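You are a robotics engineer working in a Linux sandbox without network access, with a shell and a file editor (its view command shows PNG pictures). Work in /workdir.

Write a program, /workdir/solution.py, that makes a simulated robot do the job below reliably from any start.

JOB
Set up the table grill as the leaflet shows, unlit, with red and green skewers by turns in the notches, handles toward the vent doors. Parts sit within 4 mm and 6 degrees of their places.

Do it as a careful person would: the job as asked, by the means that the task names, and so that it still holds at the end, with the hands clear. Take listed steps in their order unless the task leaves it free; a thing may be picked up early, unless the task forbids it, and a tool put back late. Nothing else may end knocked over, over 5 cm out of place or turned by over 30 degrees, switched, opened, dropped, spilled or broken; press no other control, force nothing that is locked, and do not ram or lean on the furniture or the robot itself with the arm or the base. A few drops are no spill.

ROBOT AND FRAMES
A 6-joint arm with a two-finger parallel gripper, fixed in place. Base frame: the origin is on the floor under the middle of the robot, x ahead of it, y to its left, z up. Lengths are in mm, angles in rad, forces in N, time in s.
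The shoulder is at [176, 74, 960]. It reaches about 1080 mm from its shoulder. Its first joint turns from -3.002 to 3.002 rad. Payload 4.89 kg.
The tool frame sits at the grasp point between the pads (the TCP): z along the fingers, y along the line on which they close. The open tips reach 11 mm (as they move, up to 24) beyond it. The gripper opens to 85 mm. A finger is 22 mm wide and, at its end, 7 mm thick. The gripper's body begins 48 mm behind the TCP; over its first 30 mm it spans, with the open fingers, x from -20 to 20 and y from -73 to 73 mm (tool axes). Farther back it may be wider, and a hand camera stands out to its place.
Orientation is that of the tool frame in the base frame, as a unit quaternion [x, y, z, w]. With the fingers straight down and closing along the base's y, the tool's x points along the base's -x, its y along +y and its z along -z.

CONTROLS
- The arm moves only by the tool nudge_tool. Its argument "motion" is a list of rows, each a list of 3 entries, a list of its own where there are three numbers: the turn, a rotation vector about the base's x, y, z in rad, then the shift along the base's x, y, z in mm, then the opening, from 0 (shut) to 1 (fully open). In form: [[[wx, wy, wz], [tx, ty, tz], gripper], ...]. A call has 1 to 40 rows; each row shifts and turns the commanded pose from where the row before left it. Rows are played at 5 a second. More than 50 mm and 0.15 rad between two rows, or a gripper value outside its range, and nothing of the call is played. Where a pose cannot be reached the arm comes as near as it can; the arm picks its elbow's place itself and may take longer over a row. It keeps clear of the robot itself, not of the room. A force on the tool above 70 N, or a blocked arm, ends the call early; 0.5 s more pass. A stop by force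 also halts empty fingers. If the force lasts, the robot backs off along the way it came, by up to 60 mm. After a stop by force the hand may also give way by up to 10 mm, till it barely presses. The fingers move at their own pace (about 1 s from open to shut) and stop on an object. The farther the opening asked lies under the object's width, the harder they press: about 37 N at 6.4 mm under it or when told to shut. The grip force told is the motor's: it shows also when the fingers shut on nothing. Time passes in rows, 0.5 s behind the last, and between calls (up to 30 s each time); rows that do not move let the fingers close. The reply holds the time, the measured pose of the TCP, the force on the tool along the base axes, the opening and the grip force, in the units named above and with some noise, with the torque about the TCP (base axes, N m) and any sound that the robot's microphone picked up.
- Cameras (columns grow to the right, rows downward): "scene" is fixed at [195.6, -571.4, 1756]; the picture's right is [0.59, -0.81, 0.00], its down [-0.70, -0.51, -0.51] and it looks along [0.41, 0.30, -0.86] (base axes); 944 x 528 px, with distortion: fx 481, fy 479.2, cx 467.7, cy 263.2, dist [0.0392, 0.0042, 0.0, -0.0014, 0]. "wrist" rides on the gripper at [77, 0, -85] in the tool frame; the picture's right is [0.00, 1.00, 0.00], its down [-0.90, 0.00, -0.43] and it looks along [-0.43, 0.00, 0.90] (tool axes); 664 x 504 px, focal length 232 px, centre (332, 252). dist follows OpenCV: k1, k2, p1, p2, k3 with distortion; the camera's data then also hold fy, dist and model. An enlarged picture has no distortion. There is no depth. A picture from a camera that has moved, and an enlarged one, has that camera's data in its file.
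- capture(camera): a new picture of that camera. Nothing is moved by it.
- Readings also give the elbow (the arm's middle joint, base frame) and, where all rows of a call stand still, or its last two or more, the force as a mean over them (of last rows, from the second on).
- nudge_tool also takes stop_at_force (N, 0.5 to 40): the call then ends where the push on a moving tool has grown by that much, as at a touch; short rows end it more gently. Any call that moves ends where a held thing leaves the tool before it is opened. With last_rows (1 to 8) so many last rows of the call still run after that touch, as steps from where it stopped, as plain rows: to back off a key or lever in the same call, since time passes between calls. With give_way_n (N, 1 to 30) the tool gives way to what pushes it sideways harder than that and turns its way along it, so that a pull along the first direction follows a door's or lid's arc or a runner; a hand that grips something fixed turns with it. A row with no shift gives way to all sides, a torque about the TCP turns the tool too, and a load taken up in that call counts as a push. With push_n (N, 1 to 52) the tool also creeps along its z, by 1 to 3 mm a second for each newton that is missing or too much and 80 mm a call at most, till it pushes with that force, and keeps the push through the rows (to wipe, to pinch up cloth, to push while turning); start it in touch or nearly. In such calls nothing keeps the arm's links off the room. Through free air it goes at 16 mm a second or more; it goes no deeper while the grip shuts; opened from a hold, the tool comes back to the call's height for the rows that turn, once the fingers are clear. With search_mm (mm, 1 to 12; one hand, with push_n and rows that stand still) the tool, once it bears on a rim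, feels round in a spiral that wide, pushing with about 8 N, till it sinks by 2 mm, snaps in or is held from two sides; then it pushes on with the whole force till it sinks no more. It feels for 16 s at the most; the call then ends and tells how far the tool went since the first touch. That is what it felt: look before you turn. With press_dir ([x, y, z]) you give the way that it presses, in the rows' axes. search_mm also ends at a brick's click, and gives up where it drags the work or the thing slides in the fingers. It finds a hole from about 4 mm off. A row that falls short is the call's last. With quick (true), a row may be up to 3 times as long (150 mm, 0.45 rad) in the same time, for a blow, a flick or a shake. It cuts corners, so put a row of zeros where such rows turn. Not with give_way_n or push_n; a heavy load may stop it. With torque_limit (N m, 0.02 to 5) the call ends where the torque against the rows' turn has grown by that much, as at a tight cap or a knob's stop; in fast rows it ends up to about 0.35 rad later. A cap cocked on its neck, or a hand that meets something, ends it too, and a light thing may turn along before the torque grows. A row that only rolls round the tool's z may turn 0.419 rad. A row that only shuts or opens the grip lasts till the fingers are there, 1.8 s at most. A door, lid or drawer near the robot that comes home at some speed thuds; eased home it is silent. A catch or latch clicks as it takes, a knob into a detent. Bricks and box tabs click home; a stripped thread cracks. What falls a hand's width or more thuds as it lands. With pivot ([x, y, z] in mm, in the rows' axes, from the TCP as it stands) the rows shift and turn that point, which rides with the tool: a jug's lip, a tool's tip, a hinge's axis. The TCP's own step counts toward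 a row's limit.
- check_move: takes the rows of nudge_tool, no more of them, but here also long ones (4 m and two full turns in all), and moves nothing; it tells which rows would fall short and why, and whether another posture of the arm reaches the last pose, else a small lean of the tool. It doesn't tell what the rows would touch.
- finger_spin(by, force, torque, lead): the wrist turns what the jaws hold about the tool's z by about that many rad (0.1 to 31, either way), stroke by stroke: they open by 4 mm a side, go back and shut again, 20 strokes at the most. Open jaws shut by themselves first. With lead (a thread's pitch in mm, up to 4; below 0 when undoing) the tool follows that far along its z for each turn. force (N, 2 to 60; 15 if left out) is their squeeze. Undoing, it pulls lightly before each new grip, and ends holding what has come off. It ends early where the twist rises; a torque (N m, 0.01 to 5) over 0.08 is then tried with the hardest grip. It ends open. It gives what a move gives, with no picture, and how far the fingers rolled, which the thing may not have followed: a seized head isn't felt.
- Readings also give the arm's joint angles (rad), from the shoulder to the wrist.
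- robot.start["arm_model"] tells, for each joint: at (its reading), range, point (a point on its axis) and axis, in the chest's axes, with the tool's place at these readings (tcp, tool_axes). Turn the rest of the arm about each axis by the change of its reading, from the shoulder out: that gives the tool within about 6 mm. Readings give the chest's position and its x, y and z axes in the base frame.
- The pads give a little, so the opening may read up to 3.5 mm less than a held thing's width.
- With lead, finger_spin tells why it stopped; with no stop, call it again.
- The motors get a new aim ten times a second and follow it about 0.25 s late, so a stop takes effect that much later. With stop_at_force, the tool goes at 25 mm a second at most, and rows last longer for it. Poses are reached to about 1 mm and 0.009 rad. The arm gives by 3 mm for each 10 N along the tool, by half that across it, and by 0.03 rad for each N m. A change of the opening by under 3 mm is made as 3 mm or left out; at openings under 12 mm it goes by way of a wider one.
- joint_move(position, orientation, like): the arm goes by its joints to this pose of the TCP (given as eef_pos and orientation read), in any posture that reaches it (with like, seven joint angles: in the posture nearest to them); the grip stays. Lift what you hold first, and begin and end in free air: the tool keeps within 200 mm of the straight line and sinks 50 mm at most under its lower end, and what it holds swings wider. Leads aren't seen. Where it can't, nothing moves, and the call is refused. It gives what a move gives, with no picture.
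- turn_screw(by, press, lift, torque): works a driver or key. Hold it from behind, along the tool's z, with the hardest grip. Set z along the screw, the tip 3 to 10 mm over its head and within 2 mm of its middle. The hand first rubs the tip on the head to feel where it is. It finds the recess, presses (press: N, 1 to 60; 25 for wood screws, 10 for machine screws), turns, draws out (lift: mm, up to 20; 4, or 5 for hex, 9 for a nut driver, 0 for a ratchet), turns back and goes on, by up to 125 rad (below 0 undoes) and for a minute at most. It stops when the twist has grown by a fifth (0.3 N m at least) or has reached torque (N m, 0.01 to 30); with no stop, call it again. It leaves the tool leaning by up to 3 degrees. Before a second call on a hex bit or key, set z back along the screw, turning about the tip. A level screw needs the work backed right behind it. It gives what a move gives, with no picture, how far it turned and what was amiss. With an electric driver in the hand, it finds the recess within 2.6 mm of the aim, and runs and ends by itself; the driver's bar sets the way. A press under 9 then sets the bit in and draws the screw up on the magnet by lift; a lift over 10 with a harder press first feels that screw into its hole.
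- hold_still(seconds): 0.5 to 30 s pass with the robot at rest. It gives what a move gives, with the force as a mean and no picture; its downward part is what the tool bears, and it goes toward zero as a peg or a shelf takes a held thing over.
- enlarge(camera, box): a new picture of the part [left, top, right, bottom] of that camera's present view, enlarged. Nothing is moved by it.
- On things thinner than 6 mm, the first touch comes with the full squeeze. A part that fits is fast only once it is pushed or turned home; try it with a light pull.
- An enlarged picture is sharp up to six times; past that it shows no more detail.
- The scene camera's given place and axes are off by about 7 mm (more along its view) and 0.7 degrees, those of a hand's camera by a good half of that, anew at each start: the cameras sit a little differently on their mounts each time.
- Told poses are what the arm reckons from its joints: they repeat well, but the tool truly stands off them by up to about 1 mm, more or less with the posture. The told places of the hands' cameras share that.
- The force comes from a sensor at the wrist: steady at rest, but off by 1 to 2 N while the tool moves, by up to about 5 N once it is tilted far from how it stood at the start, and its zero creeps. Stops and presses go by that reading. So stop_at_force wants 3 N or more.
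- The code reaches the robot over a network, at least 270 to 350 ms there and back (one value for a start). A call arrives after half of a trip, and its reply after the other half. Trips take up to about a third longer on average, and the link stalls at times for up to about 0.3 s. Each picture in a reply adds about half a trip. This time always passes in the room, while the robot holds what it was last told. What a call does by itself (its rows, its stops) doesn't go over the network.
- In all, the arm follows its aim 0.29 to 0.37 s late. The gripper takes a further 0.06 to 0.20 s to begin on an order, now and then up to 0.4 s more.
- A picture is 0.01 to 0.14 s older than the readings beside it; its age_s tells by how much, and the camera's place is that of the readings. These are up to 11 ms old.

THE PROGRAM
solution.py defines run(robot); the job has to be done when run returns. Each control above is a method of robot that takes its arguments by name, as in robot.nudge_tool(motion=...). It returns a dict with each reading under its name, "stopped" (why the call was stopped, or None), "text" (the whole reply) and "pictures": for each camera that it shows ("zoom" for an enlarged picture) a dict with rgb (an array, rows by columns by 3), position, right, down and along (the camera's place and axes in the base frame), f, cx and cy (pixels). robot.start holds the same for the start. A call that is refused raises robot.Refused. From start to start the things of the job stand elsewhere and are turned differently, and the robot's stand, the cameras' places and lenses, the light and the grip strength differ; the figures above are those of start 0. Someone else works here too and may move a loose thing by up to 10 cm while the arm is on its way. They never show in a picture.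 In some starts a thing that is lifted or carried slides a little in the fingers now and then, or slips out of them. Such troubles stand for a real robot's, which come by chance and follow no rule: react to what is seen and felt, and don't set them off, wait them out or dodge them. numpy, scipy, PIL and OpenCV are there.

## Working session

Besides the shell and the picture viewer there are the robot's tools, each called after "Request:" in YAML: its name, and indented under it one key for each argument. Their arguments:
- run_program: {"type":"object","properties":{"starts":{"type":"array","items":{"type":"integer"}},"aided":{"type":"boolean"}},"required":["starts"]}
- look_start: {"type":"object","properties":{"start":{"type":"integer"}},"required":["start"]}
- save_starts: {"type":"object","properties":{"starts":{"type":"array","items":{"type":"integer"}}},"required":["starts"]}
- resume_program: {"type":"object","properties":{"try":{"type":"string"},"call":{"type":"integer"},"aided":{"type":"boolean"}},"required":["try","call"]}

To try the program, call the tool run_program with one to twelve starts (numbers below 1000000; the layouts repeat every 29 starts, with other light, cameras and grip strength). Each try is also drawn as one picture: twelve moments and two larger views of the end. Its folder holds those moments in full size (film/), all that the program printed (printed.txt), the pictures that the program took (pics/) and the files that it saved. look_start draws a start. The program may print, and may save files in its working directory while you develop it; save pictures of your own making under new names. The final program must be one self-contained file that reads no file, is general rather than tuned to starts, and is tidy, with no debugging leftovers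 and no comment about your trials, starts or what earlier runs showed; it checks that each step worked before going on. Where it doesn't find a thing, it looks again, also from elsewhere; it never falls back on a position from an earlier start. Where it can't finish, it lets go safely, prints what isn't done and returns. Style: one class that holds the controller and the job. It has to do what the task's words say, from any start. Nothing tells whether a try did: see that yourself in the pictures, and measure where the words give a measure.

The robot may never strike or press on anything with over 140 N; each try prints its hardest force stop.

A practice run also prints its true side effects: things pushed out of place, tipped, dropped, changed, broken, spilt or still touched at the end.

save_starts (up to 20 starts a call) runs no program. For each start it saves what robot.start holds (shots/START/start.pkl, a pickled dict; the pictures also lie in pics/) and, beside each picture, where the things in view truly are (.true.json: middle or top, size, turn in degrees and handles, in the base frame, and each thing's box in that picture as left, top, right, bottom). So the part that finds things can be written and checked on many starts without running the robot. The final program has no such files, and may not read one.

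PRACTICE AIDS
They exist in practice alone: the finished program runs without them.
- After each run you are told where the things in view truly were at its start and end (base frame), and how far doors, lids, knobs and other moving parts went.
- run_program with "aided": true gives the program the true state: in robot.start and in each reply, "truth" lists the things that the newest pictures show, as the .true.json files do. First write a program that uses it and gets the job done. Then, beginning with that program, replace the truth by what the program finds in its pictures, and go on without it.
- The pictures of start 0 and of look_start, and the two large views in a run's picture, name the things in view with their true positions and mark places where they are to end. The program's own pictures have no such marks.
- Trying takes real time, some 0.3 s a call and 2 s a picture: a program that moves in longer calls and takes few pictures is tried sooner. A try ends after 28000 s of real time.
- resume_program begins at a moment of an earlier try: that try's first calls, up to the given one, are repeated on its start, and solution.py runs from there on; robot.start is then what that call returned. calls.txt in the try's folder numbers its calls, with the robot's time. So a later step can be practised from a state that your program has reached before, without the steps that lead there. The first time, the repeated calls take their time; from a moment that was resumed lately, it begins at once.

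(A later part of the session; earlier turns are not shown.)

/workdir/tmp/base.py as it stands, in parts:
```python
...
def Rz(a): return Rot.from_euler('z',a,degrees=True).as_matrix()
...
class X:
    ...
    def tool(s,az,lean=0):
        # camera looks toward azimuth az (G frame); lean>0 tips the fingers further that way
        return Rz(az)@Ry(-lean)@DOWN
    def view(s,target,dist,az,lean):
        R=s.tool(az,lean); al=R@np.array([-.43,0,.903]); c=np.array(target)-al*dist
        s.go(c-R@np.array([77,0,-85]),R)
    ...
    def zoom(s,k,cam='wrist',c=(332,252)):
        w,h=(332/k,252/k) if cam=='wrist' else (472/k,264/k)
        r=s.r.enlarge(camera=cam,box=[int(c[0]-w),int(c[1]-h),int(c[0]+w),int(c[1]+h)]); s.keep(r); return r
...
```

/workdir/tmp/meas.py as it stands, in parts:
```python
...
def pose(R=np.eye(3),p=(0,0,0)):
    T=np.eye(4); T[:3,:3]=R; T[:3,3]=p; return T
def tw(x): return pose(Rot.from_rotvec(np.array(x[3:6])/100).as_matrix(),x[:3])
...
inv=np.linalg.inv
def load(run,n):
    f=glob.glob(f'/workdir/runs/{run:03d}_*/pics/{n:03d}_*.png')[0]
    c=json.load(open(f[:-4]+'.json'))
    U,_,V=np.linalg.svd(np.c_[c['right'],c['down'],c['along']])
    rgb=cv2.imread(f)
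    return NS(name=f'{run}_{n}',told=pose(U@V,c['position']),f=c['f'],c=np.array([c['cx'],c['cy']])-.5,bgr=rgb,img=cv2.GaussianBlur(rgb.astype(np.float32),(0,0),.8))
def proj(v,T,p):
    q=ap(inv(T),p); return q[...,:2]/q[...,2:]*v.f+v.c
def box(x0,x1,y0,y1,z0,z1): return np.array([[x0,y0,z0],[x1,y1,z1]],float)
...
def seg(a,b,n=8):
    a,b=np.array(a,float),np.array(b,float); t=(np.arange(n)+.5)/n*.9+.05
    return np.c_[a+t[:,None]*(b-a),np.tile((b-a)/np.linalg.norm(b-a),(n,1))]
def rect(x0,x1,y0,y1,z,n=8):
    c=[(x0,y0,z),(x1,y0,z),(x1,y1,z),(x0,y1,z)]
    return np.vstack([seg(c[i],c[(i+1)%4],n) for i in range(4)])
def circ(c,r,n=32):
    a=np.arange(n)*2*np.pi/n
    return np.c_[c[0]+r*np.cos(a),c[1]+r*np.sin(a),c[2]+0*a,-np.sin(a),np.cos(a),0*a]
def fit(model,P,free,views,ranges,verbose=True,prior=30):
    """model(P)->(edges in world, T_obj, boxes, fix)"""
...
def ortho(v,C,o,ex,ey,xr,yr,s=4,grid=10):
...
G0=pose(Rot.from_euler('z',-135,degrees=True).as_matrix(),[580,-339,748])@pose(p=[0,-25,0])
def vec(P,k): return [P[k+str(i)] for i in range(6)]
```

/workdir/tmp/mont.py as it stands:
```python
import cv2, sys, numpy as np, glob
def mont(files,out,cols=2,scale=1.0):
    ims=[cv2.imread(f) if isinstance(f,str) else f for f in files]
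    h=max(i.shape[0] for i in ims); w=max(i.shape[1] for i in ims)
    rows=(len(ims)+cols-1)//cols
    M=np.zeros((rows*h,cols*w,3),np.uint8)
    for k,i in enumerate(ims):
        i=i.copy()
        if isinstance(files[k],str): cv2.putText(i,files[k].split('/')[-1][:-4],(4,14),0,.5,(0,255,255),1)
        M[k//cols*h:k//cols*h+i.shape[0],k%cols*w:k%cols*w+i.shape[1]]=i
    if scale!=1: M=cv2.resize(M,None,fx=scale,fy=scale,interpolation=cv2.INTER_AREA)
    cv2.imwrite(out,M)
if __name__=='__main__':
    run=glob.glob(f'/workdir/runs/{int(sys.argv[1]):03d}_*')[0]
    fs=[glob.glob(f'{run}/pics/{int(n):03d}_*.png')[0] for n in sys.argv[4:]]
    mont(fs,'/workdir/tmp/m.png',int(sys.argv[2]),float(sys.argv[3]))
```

View /workdir/tmp/a.png

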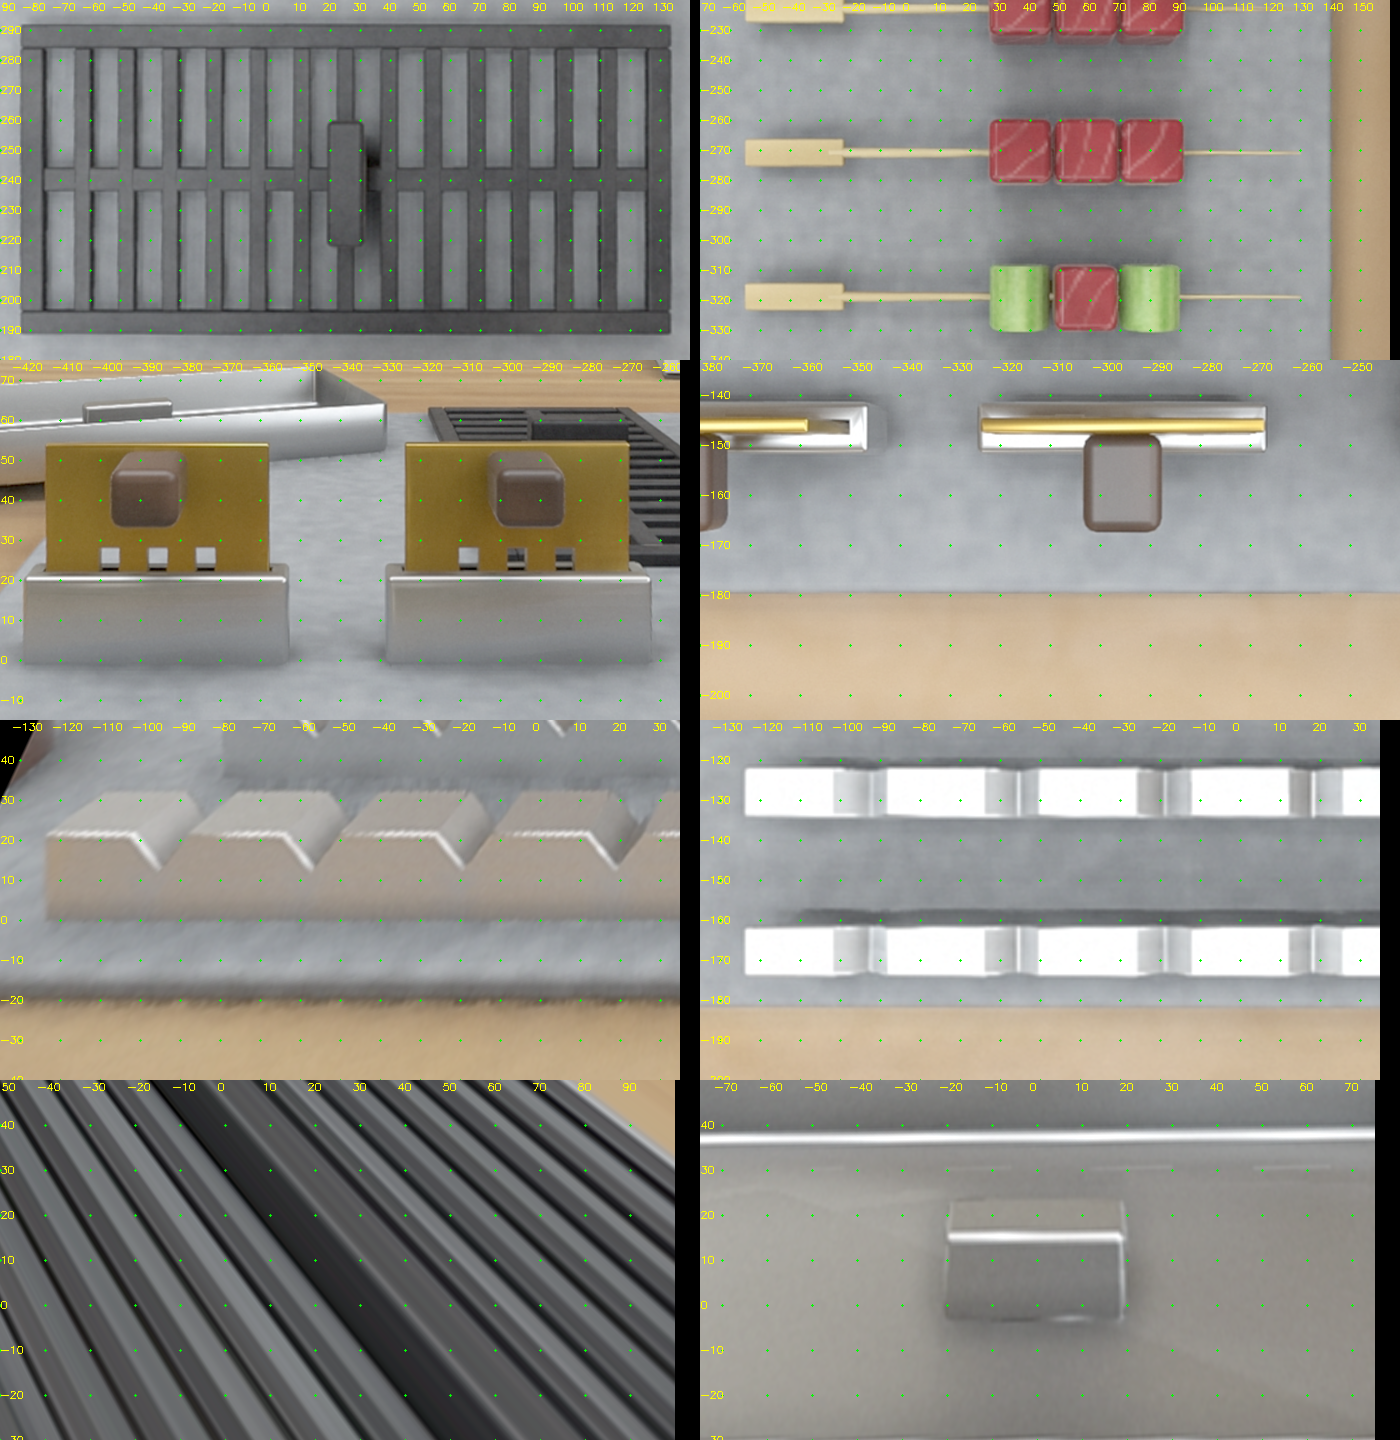

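```bash
cd /workdir/tmp; cat > c4.py <<'E'
from meas import *
import pickle
P=pickle.load(open('P2.pkl','rb')); G=G0@tw(vec(P,'g')); fix=tw(vec(P,'c'))
def cube(b,n=6):
    (x0,y0,z0),(x1,y1,z1)=b
    return np.vstack([rect(x0,x1,y0,y1,z0,n),rect(x0,x1,y0,y1,z1,n)]+[seg((x,y,z0),(x,y,z1),max(2,n//2)) for x in(x0,x1) for y in (y0,y1)])
def T(p): return G@pose(Rot.from_euler('zyx',[0,p.ry,p.rx],degrees=True).as_matrix(),(p.x,p.y,p.z))@pose(Rot.from_euler('z',p.yaw,degrees=True).as_matrix())
def go(name,m,Q,V,fixed=(),rg=(2.5,1.5,1,.8)):
    print(name); Q=dict(rx=0,ry=0,z=0)|Q
    mm=lambda P:(lambda p:(lambda r:(np.vstack(r[0]),T(p),r[1],fix))(m(p)))(NS(**P))
    return fit(mm,Q,[k for k in Q if k not in fixed],V,rg)
def grate(p):
    h=box(-p.hx,p.hx,-p.hy,p.hy,5,p.hz); b=box(-p.a,p.a,-p.b,p.b,0,p.t)
    return [cube(b,14),cube(h)]+[seg((k*p.pitch+s*p.w,t*6,p.t),(k*p.pitch+s*p.w,t*42,p.t),3) for k in range(-6,7) for s in(-1,1) for t in (-1,1)],[h,b]
go('grate',grate,dict(x=-240,y=26,yaw=90,a=109,b=52,t=5,hx=5,hy=19.5,hz=23,pitch=14.55,w=2.75),[load(5,n) for n in(55,58,60,63)]+[load(4,n) for n in (3,6,12)],('rx','ry','z'))
def pan(p):
    h=box(-p.hx,p.hx,-p.hy,p.hy,p.h0,p.hz)
    return [rect(-p.a,p.a,-p.b,p.b,22,20),cube(h)],[h]
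go('pan',pan,dict(x=-435,y=74,yaw=18,a=109,b=52,hx=20,hy=5,hz=20,h0=2),[load(5,n) for n in(55,58,63,65,68,70,73)])
def sk(p):
    h=box(-p.hx,p.hx,p.h0,p.h1,p.hz-p.ht,p.hz+p.ht); B=[h]+[box(-p.c,p.c,k*p.pitch-p.d,k*p.pitch+p.d,0,p.top) for k in(-1,0,1)]
    return [cube(b) for b in B],B
go('skewer',sk,dict(x=271,y=58.5,yaw=0,hx=4.3,h0=-113.5,h1=-81,hz=10,ht=1.2,c=10.3,d=10.3,pitch=21.7,top=20),[load(5,n) for n in(27,30,33,35)],('rx','ry','z'))
def door(p):
    B=[box(-p.a,p.a,-p.t,p.t,0,p.h),box(-p.k,p.k,-p.kl,-p.t,p.k0,p.k1),box(-p.sa,p.sa,p.sy-p.sb,p.sy+p.sb,0,p.sh)]
    return [cube(b,8) for b in B]+[seg((k*p.sp-2,-p.t,p.st),(k*p.sp+2,-p.t,p.st),2) for k in(-1,0,1)]+[seg((k*p.sp+s*p.sw,-p.t,23),(k*p.sp+s*p.sw,-p.t,27),2) for k in(-1,0,1) for s in (-1,1)],B
go('door',door,dict(x=-296,y=-146,yaw=0,a=28,t=1.5,h=54,k=8,kl=21.5,k0=36.5,k1=52,sa=33,sb=5.5,sh=22,sy=0,sp=12,sw=2.4,st=28),[load(5,n) for n in(77,79)]+[load(4,n) for n in(30,32,35)],('ry','z','rx'))
def pot(p): return [circ((0,0,p.h),p.r),circ((0,0,p.h),p.ri),circ((0,0,p.b),p.rb)],[box(-16,16,-16,16,0,50)]
go('pot',pot,dict(x=-204,y=-140,yaw=0,h=52,r=23,ri=20.7,b=1,rb=22),[load(5,n) for n in(48,50,53)],('ry','z','rx','yaw'))
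def mat(p): return [rect(p.x0,p.x1,p.y0,p.y1,0,150),seg((-400,p.ty,p.tz),(400,p.ty,p.tz),100)],[box(-135,135,-77,77,0,110)]
go('mat',mat,dict(x=0,y=0,yaw=0,x0=-445,x1=450,y0=-180,y1=140,ty=-230,tz=-8),[load(5,n) for n in(4,17,27,35,38,40,43,45,50,53,55,63,65,68,70,77,79)]+[load(4,n) for n in(3,32,35)],('ry','rx','yaw','x','y'),(12,8,4,2,1))
from mont import mont
w=load(4,0) if 0 else None
E
python3 c4.py; cd ..; python3 tmp/mont.py 5 3 0.7 88 91 95 98 99 103
```

```text
grate
{'x': -240.19, 'y': 24.94, 'yaw': 89.96, 'a': 108.65, 'b': 51.83, 't': 4.27, 'hx': 5.72, 'hy': 19.76, 'hz': 21.4, 'pitch': 14.57, 'w': 3.22} n 1851 med 0.247
pan
{'rx': 0.35, 'ry': 0.13, 'z': -0.43, 'x': -435.34, 'y': 73.97, 'yaw': 18.27, 'a': 108.04, 'b': 51.96, 'hx': 19.58, 'hy': 5.56, 'hz': 19.59, 'h0': 2.0} n 585 med 0.165
skewer
{'x': 270.81, 'y': 58.77, 'yaw': 0.08, 'hx': 4.36, 'h0': -113.66, 'h1': -81.32, 'hz': 10.75, 'ht': -0.0, 'c': 9.95, 'd': 10.77, 'pitch': 21.6, 'top': 18.42} n 539 med 0.157
door
{'x': -295.72, 'y': -145.85, 'yaw': -0.13, 'a': 27.94, 't': 1.26, 'h': 53.66, 'k': 7.6, 'kl': 21.18, 'k0': 40.3, 'k1': 53.3, 'sa': 32.36, 'sb': 5.16, 'sh': 22.15, 'sy': 1.22, 'sp': 12.02, 'sw': 2.4, 'st': 28.09} n 702 med 0.145
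pot
{'x': -204.75, 'y': -140.19, 'h': 52.0, 'r': 21.7, 'ri': 21.71, 'b': 2.13, 'rb': 24.32} n 248 med 0.267
mat
{'z': -2.09, 'x0': -440.16, 'x1': 450.48, 'y0': -184.79, 'y1': 144.02, 'ty': -225.02, 'tz': -6.36} n 1612 med 0.213
```

View /workdir/tmp/m.png

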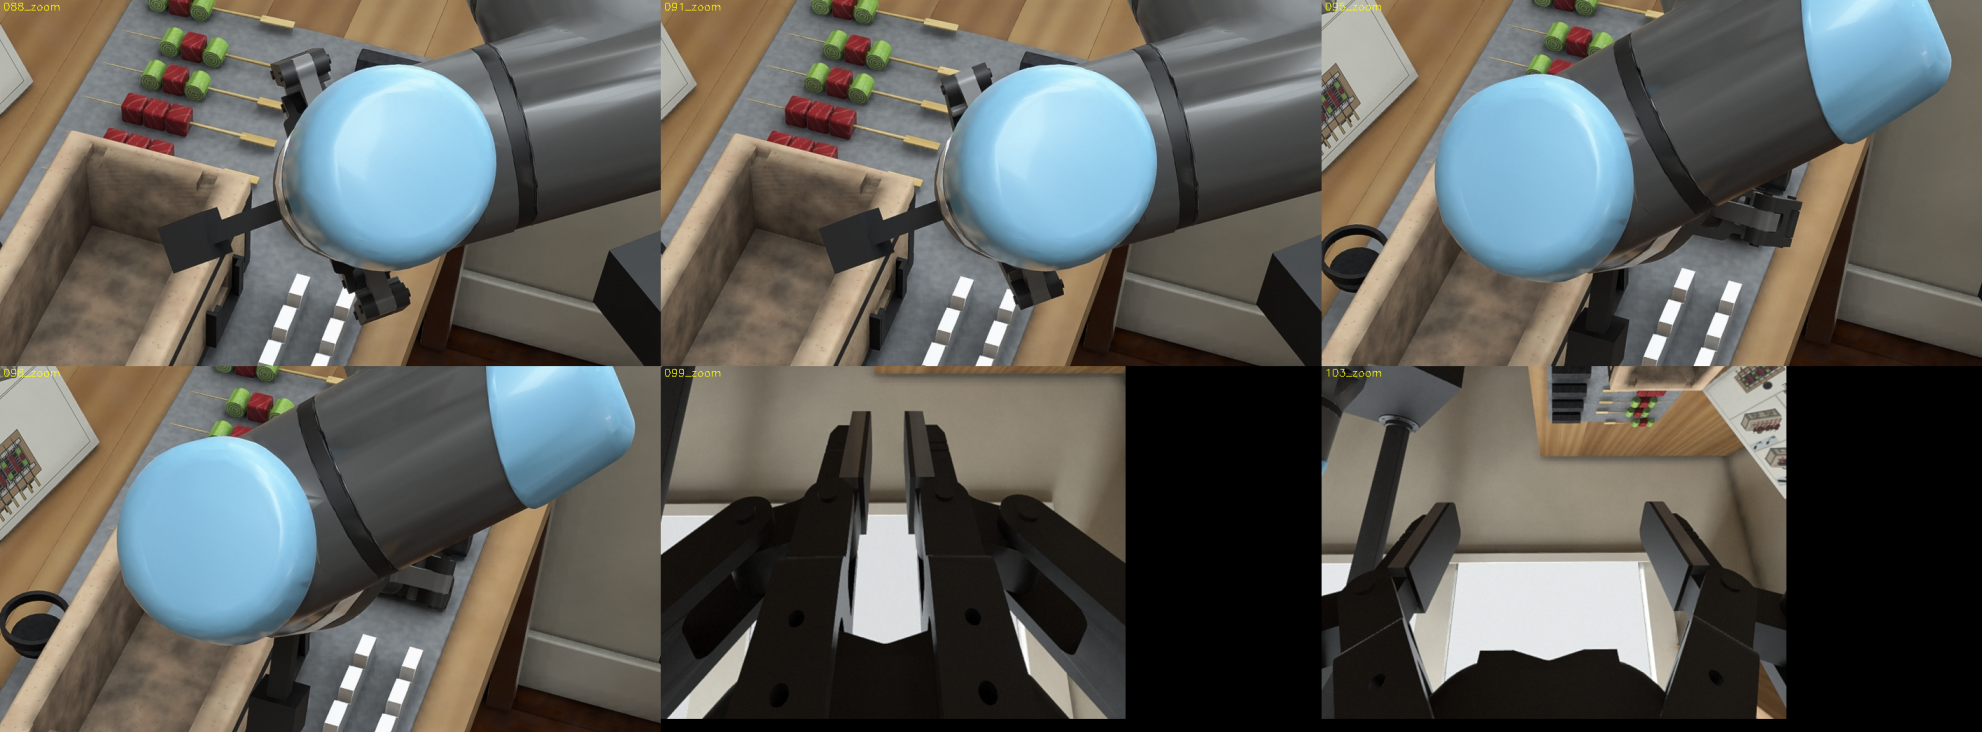

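```bash
cd /workdir
cd tmp; python3 - <<'E'
from meas import *
import pickle
P=pickle.load(open('P2.pkl','rb')); G=G0@tw(vec(P,'g')); fix=tw(vec(P,'c'))
v=load(5,4); C=inv(G)@v.told@fix
def ray(u,z):
    d=C[:3,:3]@np.r_[(np.array(u)-v.c)/v.f,1]; return C[:3,3]+d*(z-C[2,3])/d[2]
print(ray((158,180),30),ray((65,128),-8),ray((426,198),-8),ray((40,340),170))
E
cd ..; cat tmp/base.py > solution.py; cat >> solution.py <<'E'
def run(robot):
    x=X(robot)
    x.go([0,-250,330],x.tool(90))
    x.view([170,160,30],260,80,5); x.zoom(2.2); x.zoom(4.5)
    x.view([230,270,170],260,80,15); x.zoom(2.2); x.zoom(4.5)
    x.go([0,-100,330],x.tool(90))
    sc=robot.start['pictures']['scene']
    p=np.array([-150,-120,400.]); c=x.R.T@(sc['position']-x.o); d=c-p; d/=np.linalg.norm(d)
    h=np.cross([0,0,1],d); h/=np.linalg.norm(h); z=np.cross(h,d); z*=-np.sign(z[2])
    x.go(p,x.tool(45))
    for R in (np.c_[d,np.cross(z,d),z],np.c_[d,np.cross(z,d),z]@Rz(90)):
      for g in (1,0.15):
        x.go(p,R,g)
        x.go(p,R,g)
        x.zoom(3,'scene',x.proj(sc,np.array(x.last['eef_pos'])-x.pose()[1][:,2]*70))
    x.go([0,-100,250],x.tool(90))
    np.set_printoptions(suppress=True,precision=2)
    def step(w,d,n=1,**kw):
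        p0,R0=x.pose(); x.last=robot.nudge_tool(motion=[[list(w),list(d),x.g]]*n+[[[0,0,0],[0,0,0],x.g]],**kw); p1,R1=x.pose()
        print('step',w,d,n,'->',p1-p0,np.degrees(Rot.from_matrix(R1@R0.T).as_rotvec()),x.last['clock'],x.last['contact_force'],x.last['ft_torque'])
    for k in range(3): step([0,0,0],[0,0,0])
    for k in range(8): step([0,0,0],[.3,0,0])
    for k in range(6): step([0,0,0],[0,-.6,0])
    for k in range(5): step([0,0,.002],[0,0,0])
    for k in range(5): step([0,0,0],[0,0,-3])
    for k in range(3): step([0,0,0],[0,0,-1],8)
    for k in range(3): step([0,0,0],[0,0,8],stop_at_force=4)
    pickle.dump(x.log,open('log.pkl','wb'))
E
```

```text
[187.05167415 234.4044389   30.        ] [289.65944205 190.82366637  -8.        ] [-127.1228815   281.06805713   -8.        ] [280.82480648 332.64266366 170.        ]
```

```bash
cd /workdir; sed -i 's/x.view(\[170,160,30\],260,80,5)/x.view([187,209,30],260,80,5)/; s/x.view(\[230,270,170\],260,80,15)/x.view([270,330,190],270,80,15)/' solution.py
```

```text
(no output)
```

Request:
run_program:
  starts: [3]
  aided: true

```text
start 3: the program ran to its end; ended at 89 s after 55 calls; force stops 0; side effects: none; picture: runs/006_start3/film.png
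truly, at the start (base frame, mm): table grill middle [580.0, -339.0, 803.0], turned -135.0 degrees; ash pan middle [922.0, -66.0, 759.0], turned -117.0 degrees; fire grate middle [750.0, -170.0, 759.0], turned -45.0 degrees; glaze pot middle [608.0, -78.0, 774.0], turned -135.0 degrees; charcoal log middle [325.0, -368.0, 761.0], turned -174.0 degrees; charcoal log middle [280.0, -413.0, 761.0], turned -174.0 degrees; charcoal log middle [235.0, -458.0, 761.0], turned -174.0 degrees; charcoal log middle [190.0, -503.0, 761.0], turned -174.0 degrees; vent door middle [724.0, 61.0, 775.0], turned -135.0 degrees; vent door middle [661.0, -3.0, 775.0], turned -135.0 degrees; notched rail middle [443.0, -203.0, 759.0], turned -135.0 degrees; notched rail middle [472.0, -231.0, 759.0], turned -135.0 degrees; tuna skewer middle [465.0, -471.0, 758.0], turned -135.0 degrees; leek skewer middle [363.0, -573.0, 758.0], turned -135.0 degrees; tuna skewer middle [431.0, -505.0, 758.0], turned -135.0 degrees; leek skewer middle [329.0, -607.0, 758.0], turned -135.0 degrees
truly, at the end (base frame, mm): table grill middle [580.0, -339.0, 803.0], turned -135.0 degrees; ash pan middle [922.0, -66.0, 759.0], turned -117.0 degrees; fire grate middle [750.0, -170.0, 759.0], turned -45.0 degrees; glaze pot middle [608.0, -78.0, 774.0], turned -135.0 degrees; charcoal log middle [325.0, -368.0, 761.0], turned -174.0 degrees; charcoal log middle [280.0, -413.0, 761.0], turned -174.0 degrees; charcoal log middle [235.0, -458.0, 761.0], turned -174.0 degrees; charcoal log middle [190.0, -503.0, 761.0], turned -174.0 degrees; vent door middle [724.0, 61.0, 775.0], turned -135.0 degrees; vent door middle [661.0, -3.0, 775.0], turned -135.0 degrees; notched rail middle [443.0, -203.0, 759.0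], turned -135.0 degrees; notched rail middle [472.0, -231.0, 759.0], turned -135.0 degrees; leek skewer middle [363.0, -573.0, 758.0], turned -135.0 degrees; tuna skewer middle [431.0, -505.0, 758.0], turned -135.0 degrees; leek skewer middle [329.0, -607.0, 758.0], turned -135.0 degrees; tuna skewer middle [397.0, -539.0, 758.0], turned -135.0 degrees
0, 0] 1 -> [ 0.7 -0.4  0.1] [0. 0. 0.] 51.1 [0.4, 0.1, 0.2] [0.0, 0.09, -0.01]
step [0, 0, 0] [0.3, 0, 0] 1 -> [0. 0. 0.] [0. 0. 0.] 52.5 [0.3, 0.2, 0.6] [-0.01, 0.07, -0.01]
step [0, 0, 0] [0.3, 0, 0] 1 -> [-0.1  0.   0. ] [0. 0. 0.] 53.9 [0.3, 0.2, 0.5] [-0.02, 0.07, -0.01]
step [0, 0, 0] [0, -0.6, 0] 1 -> [ 1.  -0.4  0.1] [0. 0. 0.] 55.2 [0.0, 0.1, 0.8] [0.0, 0.02, -0.01]
step [0, 0, 0] [0, -0.6, 0] 1 -> [-0.4 -0.9  0.1] [0. 0. 0.] 56.6 [-0.2, 0.2, 0.2] [-0.01, 0.0, -0.01]
step [0, 0, 0] [0, -0.6, 0] 1 -> [0. 0. 0.] [0. 0. 0.] 57.9 [0.0, 0.3, 0.3] [-0.04, 0.03, -0.02]
step [0, 0, 0] [0, -0.6, 0] 1 -> [-0.4 -0.9 -0.3] [0. 0. 0.] 59.3 [0.3, 0.2, 0.0] [-0.02, 0.07, -0.01]
step [0, 0, 0] [0, -0.6, 0] 1 -> [ 0.4 -1.3  0.2] [0. 0. 0.] 60.6 [0.4, 0.4, 0.1] [-0.04, 0.1, 0.0]
step [0, 0, 0] [0, -0.6, 0] 1 -> [0.  0.1 0. ] [0. 0. 0.] 62.0 [0.6, 0.4, 0.1] [-0.05, 0.13, 0.0]
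step [0, 0, 0.002] [0, 0, 0] 1 -> [0. 0. 0.] [0. 0. 0.] 63.4 [0.6, 0.4, 0.1] [-0.05, 0.12, 0.0]
step [0, 0, 0.002] [0, 0, 0] 1 -> [0. 0. 0.] [0. 0. 0.] 64.8 [0.5, 0.5, 0.0] [-0.05, 0.11, 0.01]
step [0, 0, 0.002] [0, 0, 0] 1 -> [0. 0. 0.] [0. 0. 0.] 66.2 [0.7, 0.7, 0.0] [-0.08, 0.14, 0.01]
step [0, 0, 0.002] [0, 0, 0] 1 -> [0. 0. 0.] [-0.04 -0.11  0.36] 67.6 [0.4, 0.6, 0.1] [-0.07, 0.1, 0.01]
step [0, 0, 0.002] [0, 0, 0] 1 -> [0. 0. 0.] [0. 0. 0.] 69.0 [0.6, 0.4, 0.1] [-0.04, 0.13, 0.0]
step [0, 0, 0] [0, 0, -3] 1 -> [ 0.   0.1 -3. ] [0. 0. 0.] 70.4 [0.1, 0.2, 0.5] [0.0, 0.02, 0.01]
step [0, 0, 0] [0, 0, -3] 1 -> [ 0.   0.  -3.1] [-0.15 -0.06  0.  ] 71.8 [0.6, -0.5, 1.2] [0.08, 0.1, 0.0]
step [0, 0, 0] [0, 0, -3] 1 -> [ 0.  -0.3 -3.1] [ 0.15  0.06 -0.  ] 73.1 [0.3, -0.3, 0.7] [0.03, 0.04, 0.0]
step [0, 0, 0] [0, 0, -3] 1 -> [ 0.   0.3 -2.9] [0. 0. 0.] 74.5 [0.2, -0.4, 0.5] [0.07, 0.04, 0.02]
step [0, 0, 0] [0, 0, -3] 1 -> [-0.2 -0.1 -3.1] [0. 0. 0.] 75.8 [0.2, -0.4, 0.4] [0.07, 0.04, 0.0]
step [0, 0, 0] [0, 0, -1] 8 -> [ 0.   0.  -8.2] [0. 0. 0.] 78.6 [0.5, -1.0, 1.0] [0.17, 0.08, -0.01]
step [0, 0, 0] [0, 0, -1] 8 -> [ 0.4 -0.3 -7.4] [0. 0. 0.] 81.4 [-0.1, -0.2, 0.3] [0.04, 0.01, 0.0]
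step [0, 0, 0] [0, 0, -1] 8 -> [-0.2  0.1 -7.7] [0. 0. 0.] 84.2 [-0.4, 0.0, 0.5] [0.0, -0.06, 0.01]
step [0, 0, 0] [0, 0, 8] 1 -> [ 0.  -0.3  7.3] [-0.15 -0.06  0.  ] 85.6 [0.3, -0.5, -0.1] [0.08, 0.05, -0.01]
step [0, 0, 0] [0, 0, 8] 1 -> [0.  0.3 8.2] [ 0.15  0.06 -0.  ] 87.1 [0.0, -0.6, 0.1] [0.11, -0.01, -0.01]
step [0, 0, 0] [0, 0, 8] 1 -> [0.  0.  8.2] [0. 0. 0.] 88.6 [-0.1, -0.7, -0.2] [0.11, -0.01, -0.02]
```

```bash
cd /workdir; grep -v '^go' runs/006*/printed.txt | head -14; ls runs/006*/pics/*.png | xargs -n1 basename | tr '\n' ' '
```

```text
step [0, 0, 0] [0, 0, 0] 1 -> [0. 0. 0.] [ 0.09  0.21 -0.  ] 40.2 [0.5, 0.6, 1.1] [-0.06, 0.12, -0.01]
step [0, 0, 0] [0, 0, 0] 1 -> [0.1 0.1 0. ] [0. 0. 0.] 41.5 [0.5, 0.7, 1.2] [-0.06, 0.11, -0.01]
step [0, 0, 0] [0, 0, 0] 1 -> [0. 0. 0.] [0. 0. 0.] 42.9 [0.5, 0.5, 1.0] [-0.05, 0.11, -0.01]
step [0, 0, 0] [0.3, 0, 0] 1 -> [0. 0. 0.] [0. 0. 0.] 44.3 [0.3, 0.4, 0.9] [-0.03, 0.09, 0.0]
step [0, 0, 0] [0.3, 0, 0] 1 -> [ 1.  -0.2  0. ] [0. 0. 0.] 45.6 [0.3, 0.5, 0.7] [-0.05, 0.09, -0.01]
step [0, 0, 0] [0.3, 0, 0] 1 -> [ 0.  -0.1  0. ] [0. 0. 0.] 47.0 [0.3, 0.3, 0.9] [-0.03, 0.09, 0.0]
step [0, 0, 0] [0.3, 0, 0] 1 -> [0. 0. 0.] [0. 0. 0.] 48.4 [0.5, 0.3, 0.8] [-0.03, 0.12, 0.0]
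step [0, 0, 0] [0.3, 0, 0] 1 -> [ 0.4  0.7 -0.2] [0. 0. 0.] 49.7 [0.3, 0.6, 0.7] [-0.07, 0.07, -0.01]
step [0, 0, 0] [0.3, 0, 0] 1 -> [ 0.7 -0.4  0.1] [0. 0. 0.] 51.1 [0.4, 0.1, 0.2] [0.0, 0.09, -0.01]
step [0, 0, 0] [0.3, 0, 0] 1 -> [0. 0. 0.] [0. 0. 0.] 52.5 [0.3, 0.2, 0.6] [-0.01, 0.07, -0.01]
step [0, 0, 0] [0.3, 0, 0] 1 -> [-0.1  0.   0. ] [0. 0. 0.] 53.9 [0.3, 0.2, 0.5] [-0.02, 0.07, -0.01]
step [0, 0, 0] [0, -0.6, 0] 1 -> [ 1.  -0.4  0.1] [0. 0. 0.] 55.2 [0.0, 0.1, 0.8] [0.0, 0.02, -0.01]
step [0, 0, 0] [0, -0.6, 0] 1 -> [-0.4 -0.9  0.1] [0. 0. 0.] 56.6 [-0.2, 0.2, 0.2] [-0.01, 0.0, -0.01]
step [0, 0, 0] [0, -0.6, 0] 1 -> [0. 0. 0.] [0. 0. 0.] 57.9 [0.0, 0.3, 0.3] [-0.04, 0.03, -0.02]
000_scene.png 000_wrist.png 004_zoom.png 005_zoom.png 007_zoom.png 008_zoom.png 015_zoom.png 019_zoom.png 023_zoom.png 026_zoom.png 
```

```bash
cd /workdir/tmp; cat > c5.py <<'E'
from meas import *
import pickle
from mont import mont
P=pickle.load(open('P2.pkl','rb')); G=G0@tw(vec(P,'g')); fix=tw(vec(P,'c'))
log=pickle.load(open(glob.glob('../runs/006*/log.pkl')[0],'rb'))
X,Y,Z=np.eye(3); ims=[]
for k,n in enumerate((15,19,23)):
    v=load(6,n); l=log[4+k]; T=pose(Rot.from_quat(l['q']).as_matrix(),l['eef'])
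    ims.append(ortho(v,inv(T)@v.told,(0,0,0),Y if k<2 else X,-Z,(-100,110),(-50,190),3))
mont(ims,'a.png',3)
mont([load(6,n).bgr for n in (4,5,8)],'b.png',3)
E
python3 c5.py
```

```text
(no output)
```

View /workdir/tmp/a.png

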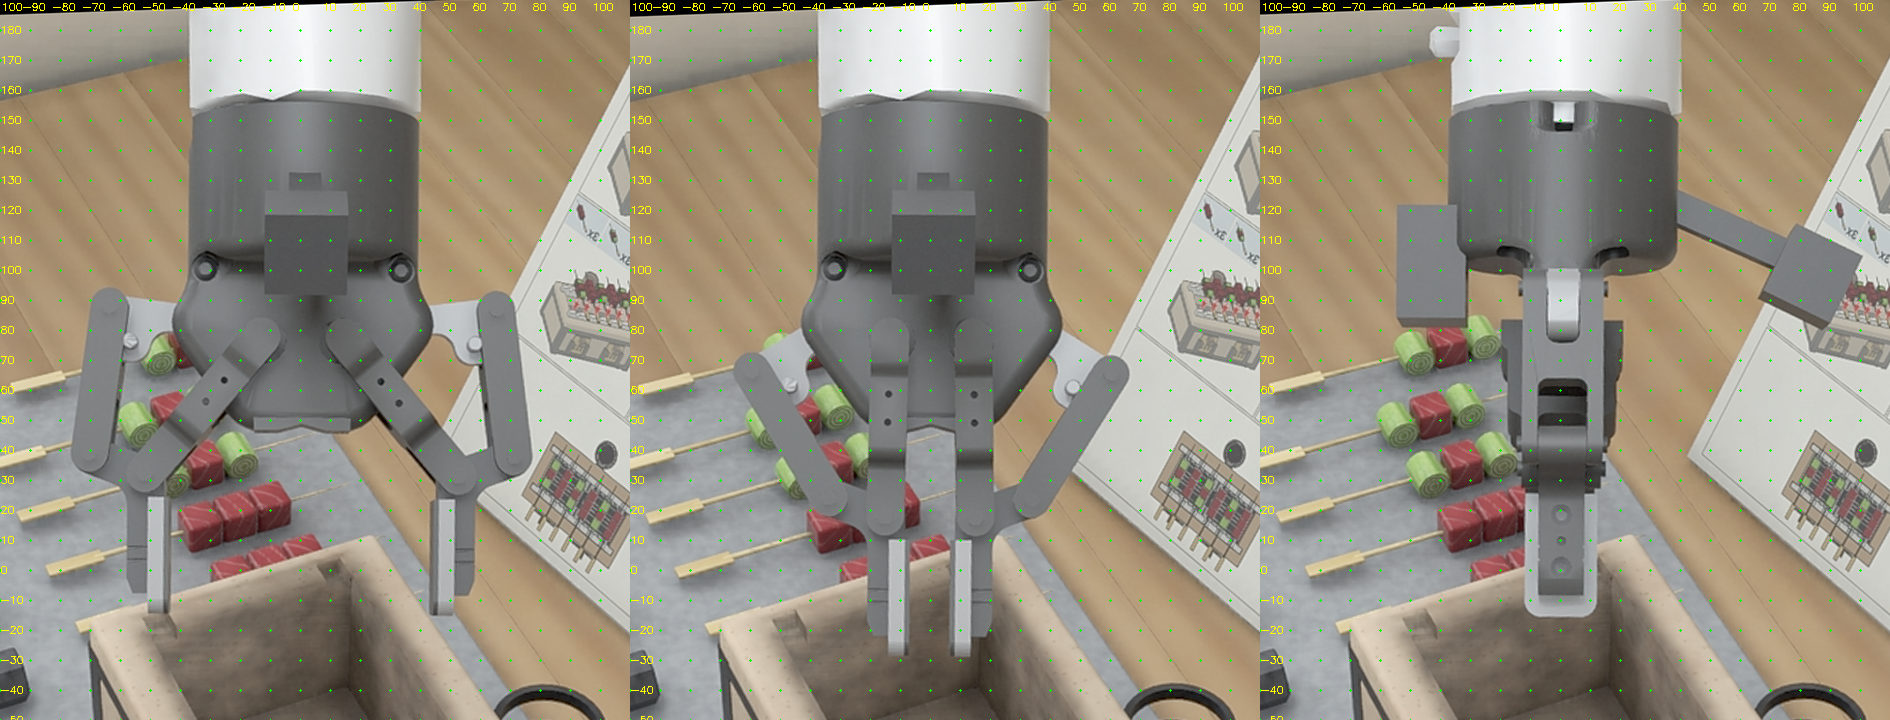

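View /workdir/tmp/b.png

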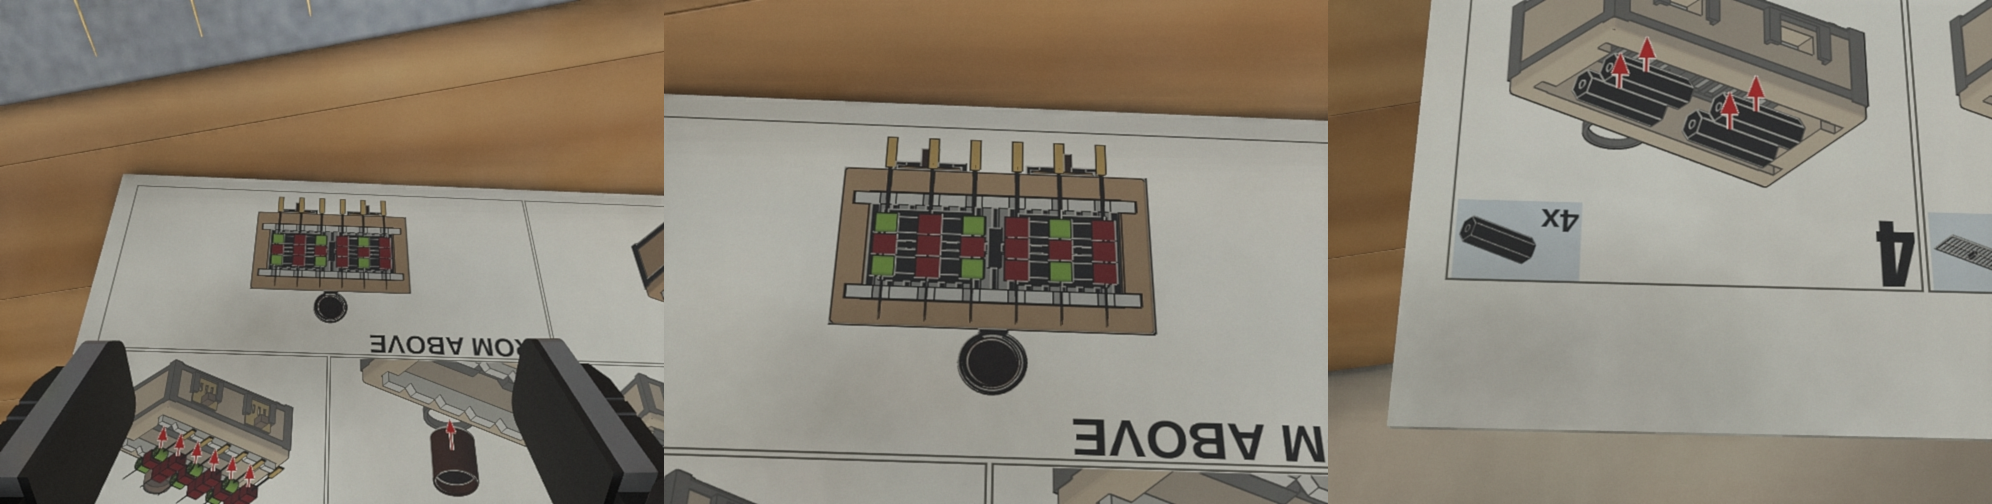

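```bash
cd /workdir/tmp; cat > c6.py <<'E'
from meas import *
v=load(6,5)
src=np.float32([[846-664,168],[1146.5-664,179],[1156.5-664,334.5],[829.5-664,323.5]])
S=5
dst=np.float32([[135.5,-77.5],[-135.5,-77.5],[-135.5,77.5],[135.5,77.5]])*[S,-S]+[750,450]
im=cv2.warpPerspective((255*(v.bgr/255)**.6).astype(np.uint8),cv2.getPerspectiveTransform(src,np.float32(dst)),(1500,1060),flags=cv2.INTER_CUBIC)
for x in range(-140,150,10):
    cv2.putText(im,str(x),(750+x*S-10,20),0,.4,(0,0,255),1)
    for y in range(-110,90,10): cv2.circle(im,(750+x*S,450-y*S),1,(0,255,255),-1)
for y in range(-110,90,10): cv2.putText(im,str(y),(0,450-y*S+4),0,.4,(0,0,255),1)
cv2.imwrite('a.png',im)
E
python3 c6.py
```

```text
(no output)
```

View /workdir/tmp/a.png

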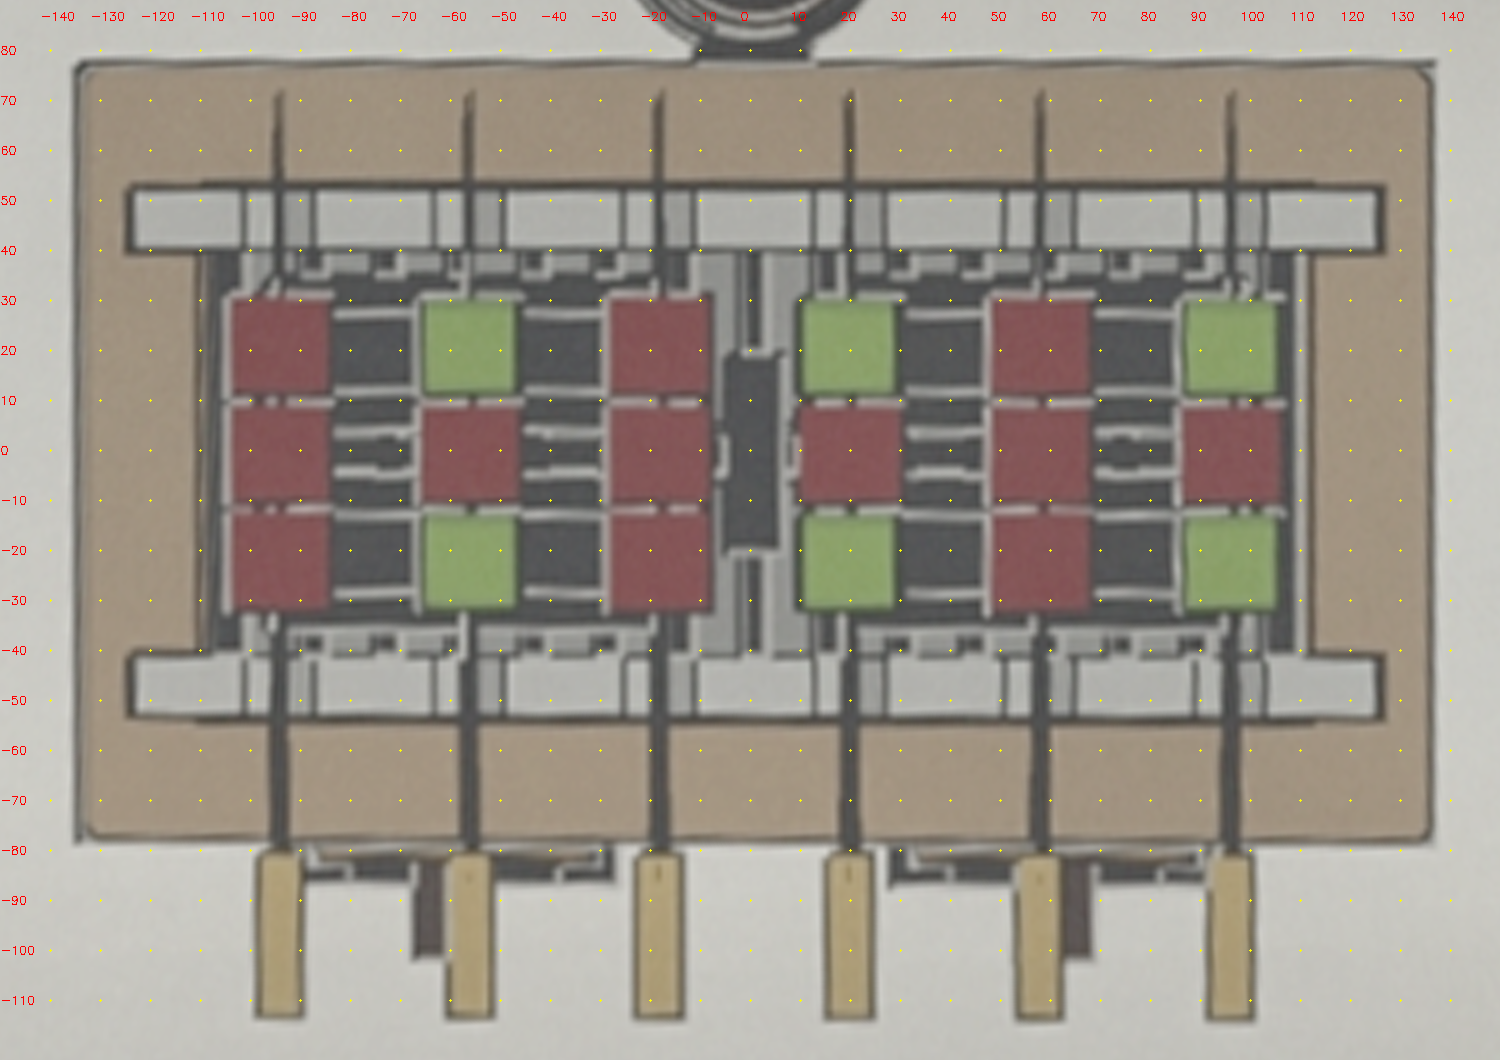

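```bash
cd /workdir
cd tmp; cat > c7.py <<'E'
from meas import *
import meas, pickle
from mont import mont
P=pickle.load(open('P2.pkl','rb')); G=G0@tw(vec(P,'g')); fix=tw(vec(P,'c'))
Ts=[]
for run in (4,5,6):
    log=pickle.load(open(glob.glob(f'../runs/00{run}*/log.pkl')[0],'rb'))
    fs=sorted(glob.glob(f'../runs/00{run}*/pics/*zoom.png'))
    for f,l in zip(fs,log):
        v=load(run,int(f.split('/')[-1][:3]))
        if v.bgr.shape[1]>700: continue
        Ts.append(inv(pose(Rot.from_quat(l['q']).as_matrix(),l['eef']))@v.told)
M=np.mean(Ts,0); print(M.round(4),np.std(Ts,0).round(4))
M[:3,:3]=Rot.from_matrix(M[:3,:3]).as_matrix()
print(Rot.from_matrix(M[:3,:3]).as_euler('xyz',degrees=True))
v=load(5,55); v2=load(4,6)
ims=[]
for v in (load(5,55),load(4,6),load(5,103)):
    ims.append(ortho(v,M@fix,(11,0,0),(0,1,0),(0,0,1),(-65,65),(-35,25),7,5))
mont(ims,'a.png',2)
# leaflet bottom edge over starts
ims=[]
for s in range(19):
    d=pickle.load(open(f'../shots/{s}/start.pkl','rb'))['pictures']['scene']
    g=json.load(open(f'../shots/{s}/pics/000_scene.true.json'))['things'][0]
    K=np.array([[d['f'],0,d['cx']],[0,d.get('fy',d['f']),d['cy']],[0,0,1]]); K2=K.copy(); K2[1,1]=d['f']
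    im=cv2.undistort(d['rgb'][...,::-1].copy(),K,np.array(d.get('dist',np.zeros(5)),float),None,K2)
    Gs=pose(Rot.from_euler('z',g['yaw'],degrees=True).as_matrix(),g['centre'][:2]+[748])@pose(p=[0,-25,0])
    v=NS(f=d['f'],c=np.array([d['cx'],d['cy']]),bgr=im)
    ims.append(ortho(v,inv(Gs)@pose(np.c_[d['right'],d['down'],d['along']],d['position']),(0,0,-8),(1,0,0),(0,1,0),(-600,550),(-280,420),.4,100))
mont(ims,'b.png',4)
E
python3 c7.py
```

```text
[[-3.00000e-04 -9.02300e-01 -4.31100e-01  7.63127e+01]
 [ 1.00000e+00  1.00000e-04 -9.00000e-04  3.82800e-01]
 [ 9.00000e-04 -4.31100e-01  9.02300e-01 -8.53489e+01]
 [ 0.00000e+00  0.00000e+00  0.00000e+00  1.00000e+00]] [[0.0011 0.0008 0.0017 0.5093]
 [0.     0.001  0.001  0.3948]
 [0.0009 0.0017 0.0008 0.3069]
 [0.     0.     0.     0.    ]]
[-2.55385704e+01 -5.23271006e-02  9.00162831e+01]
```

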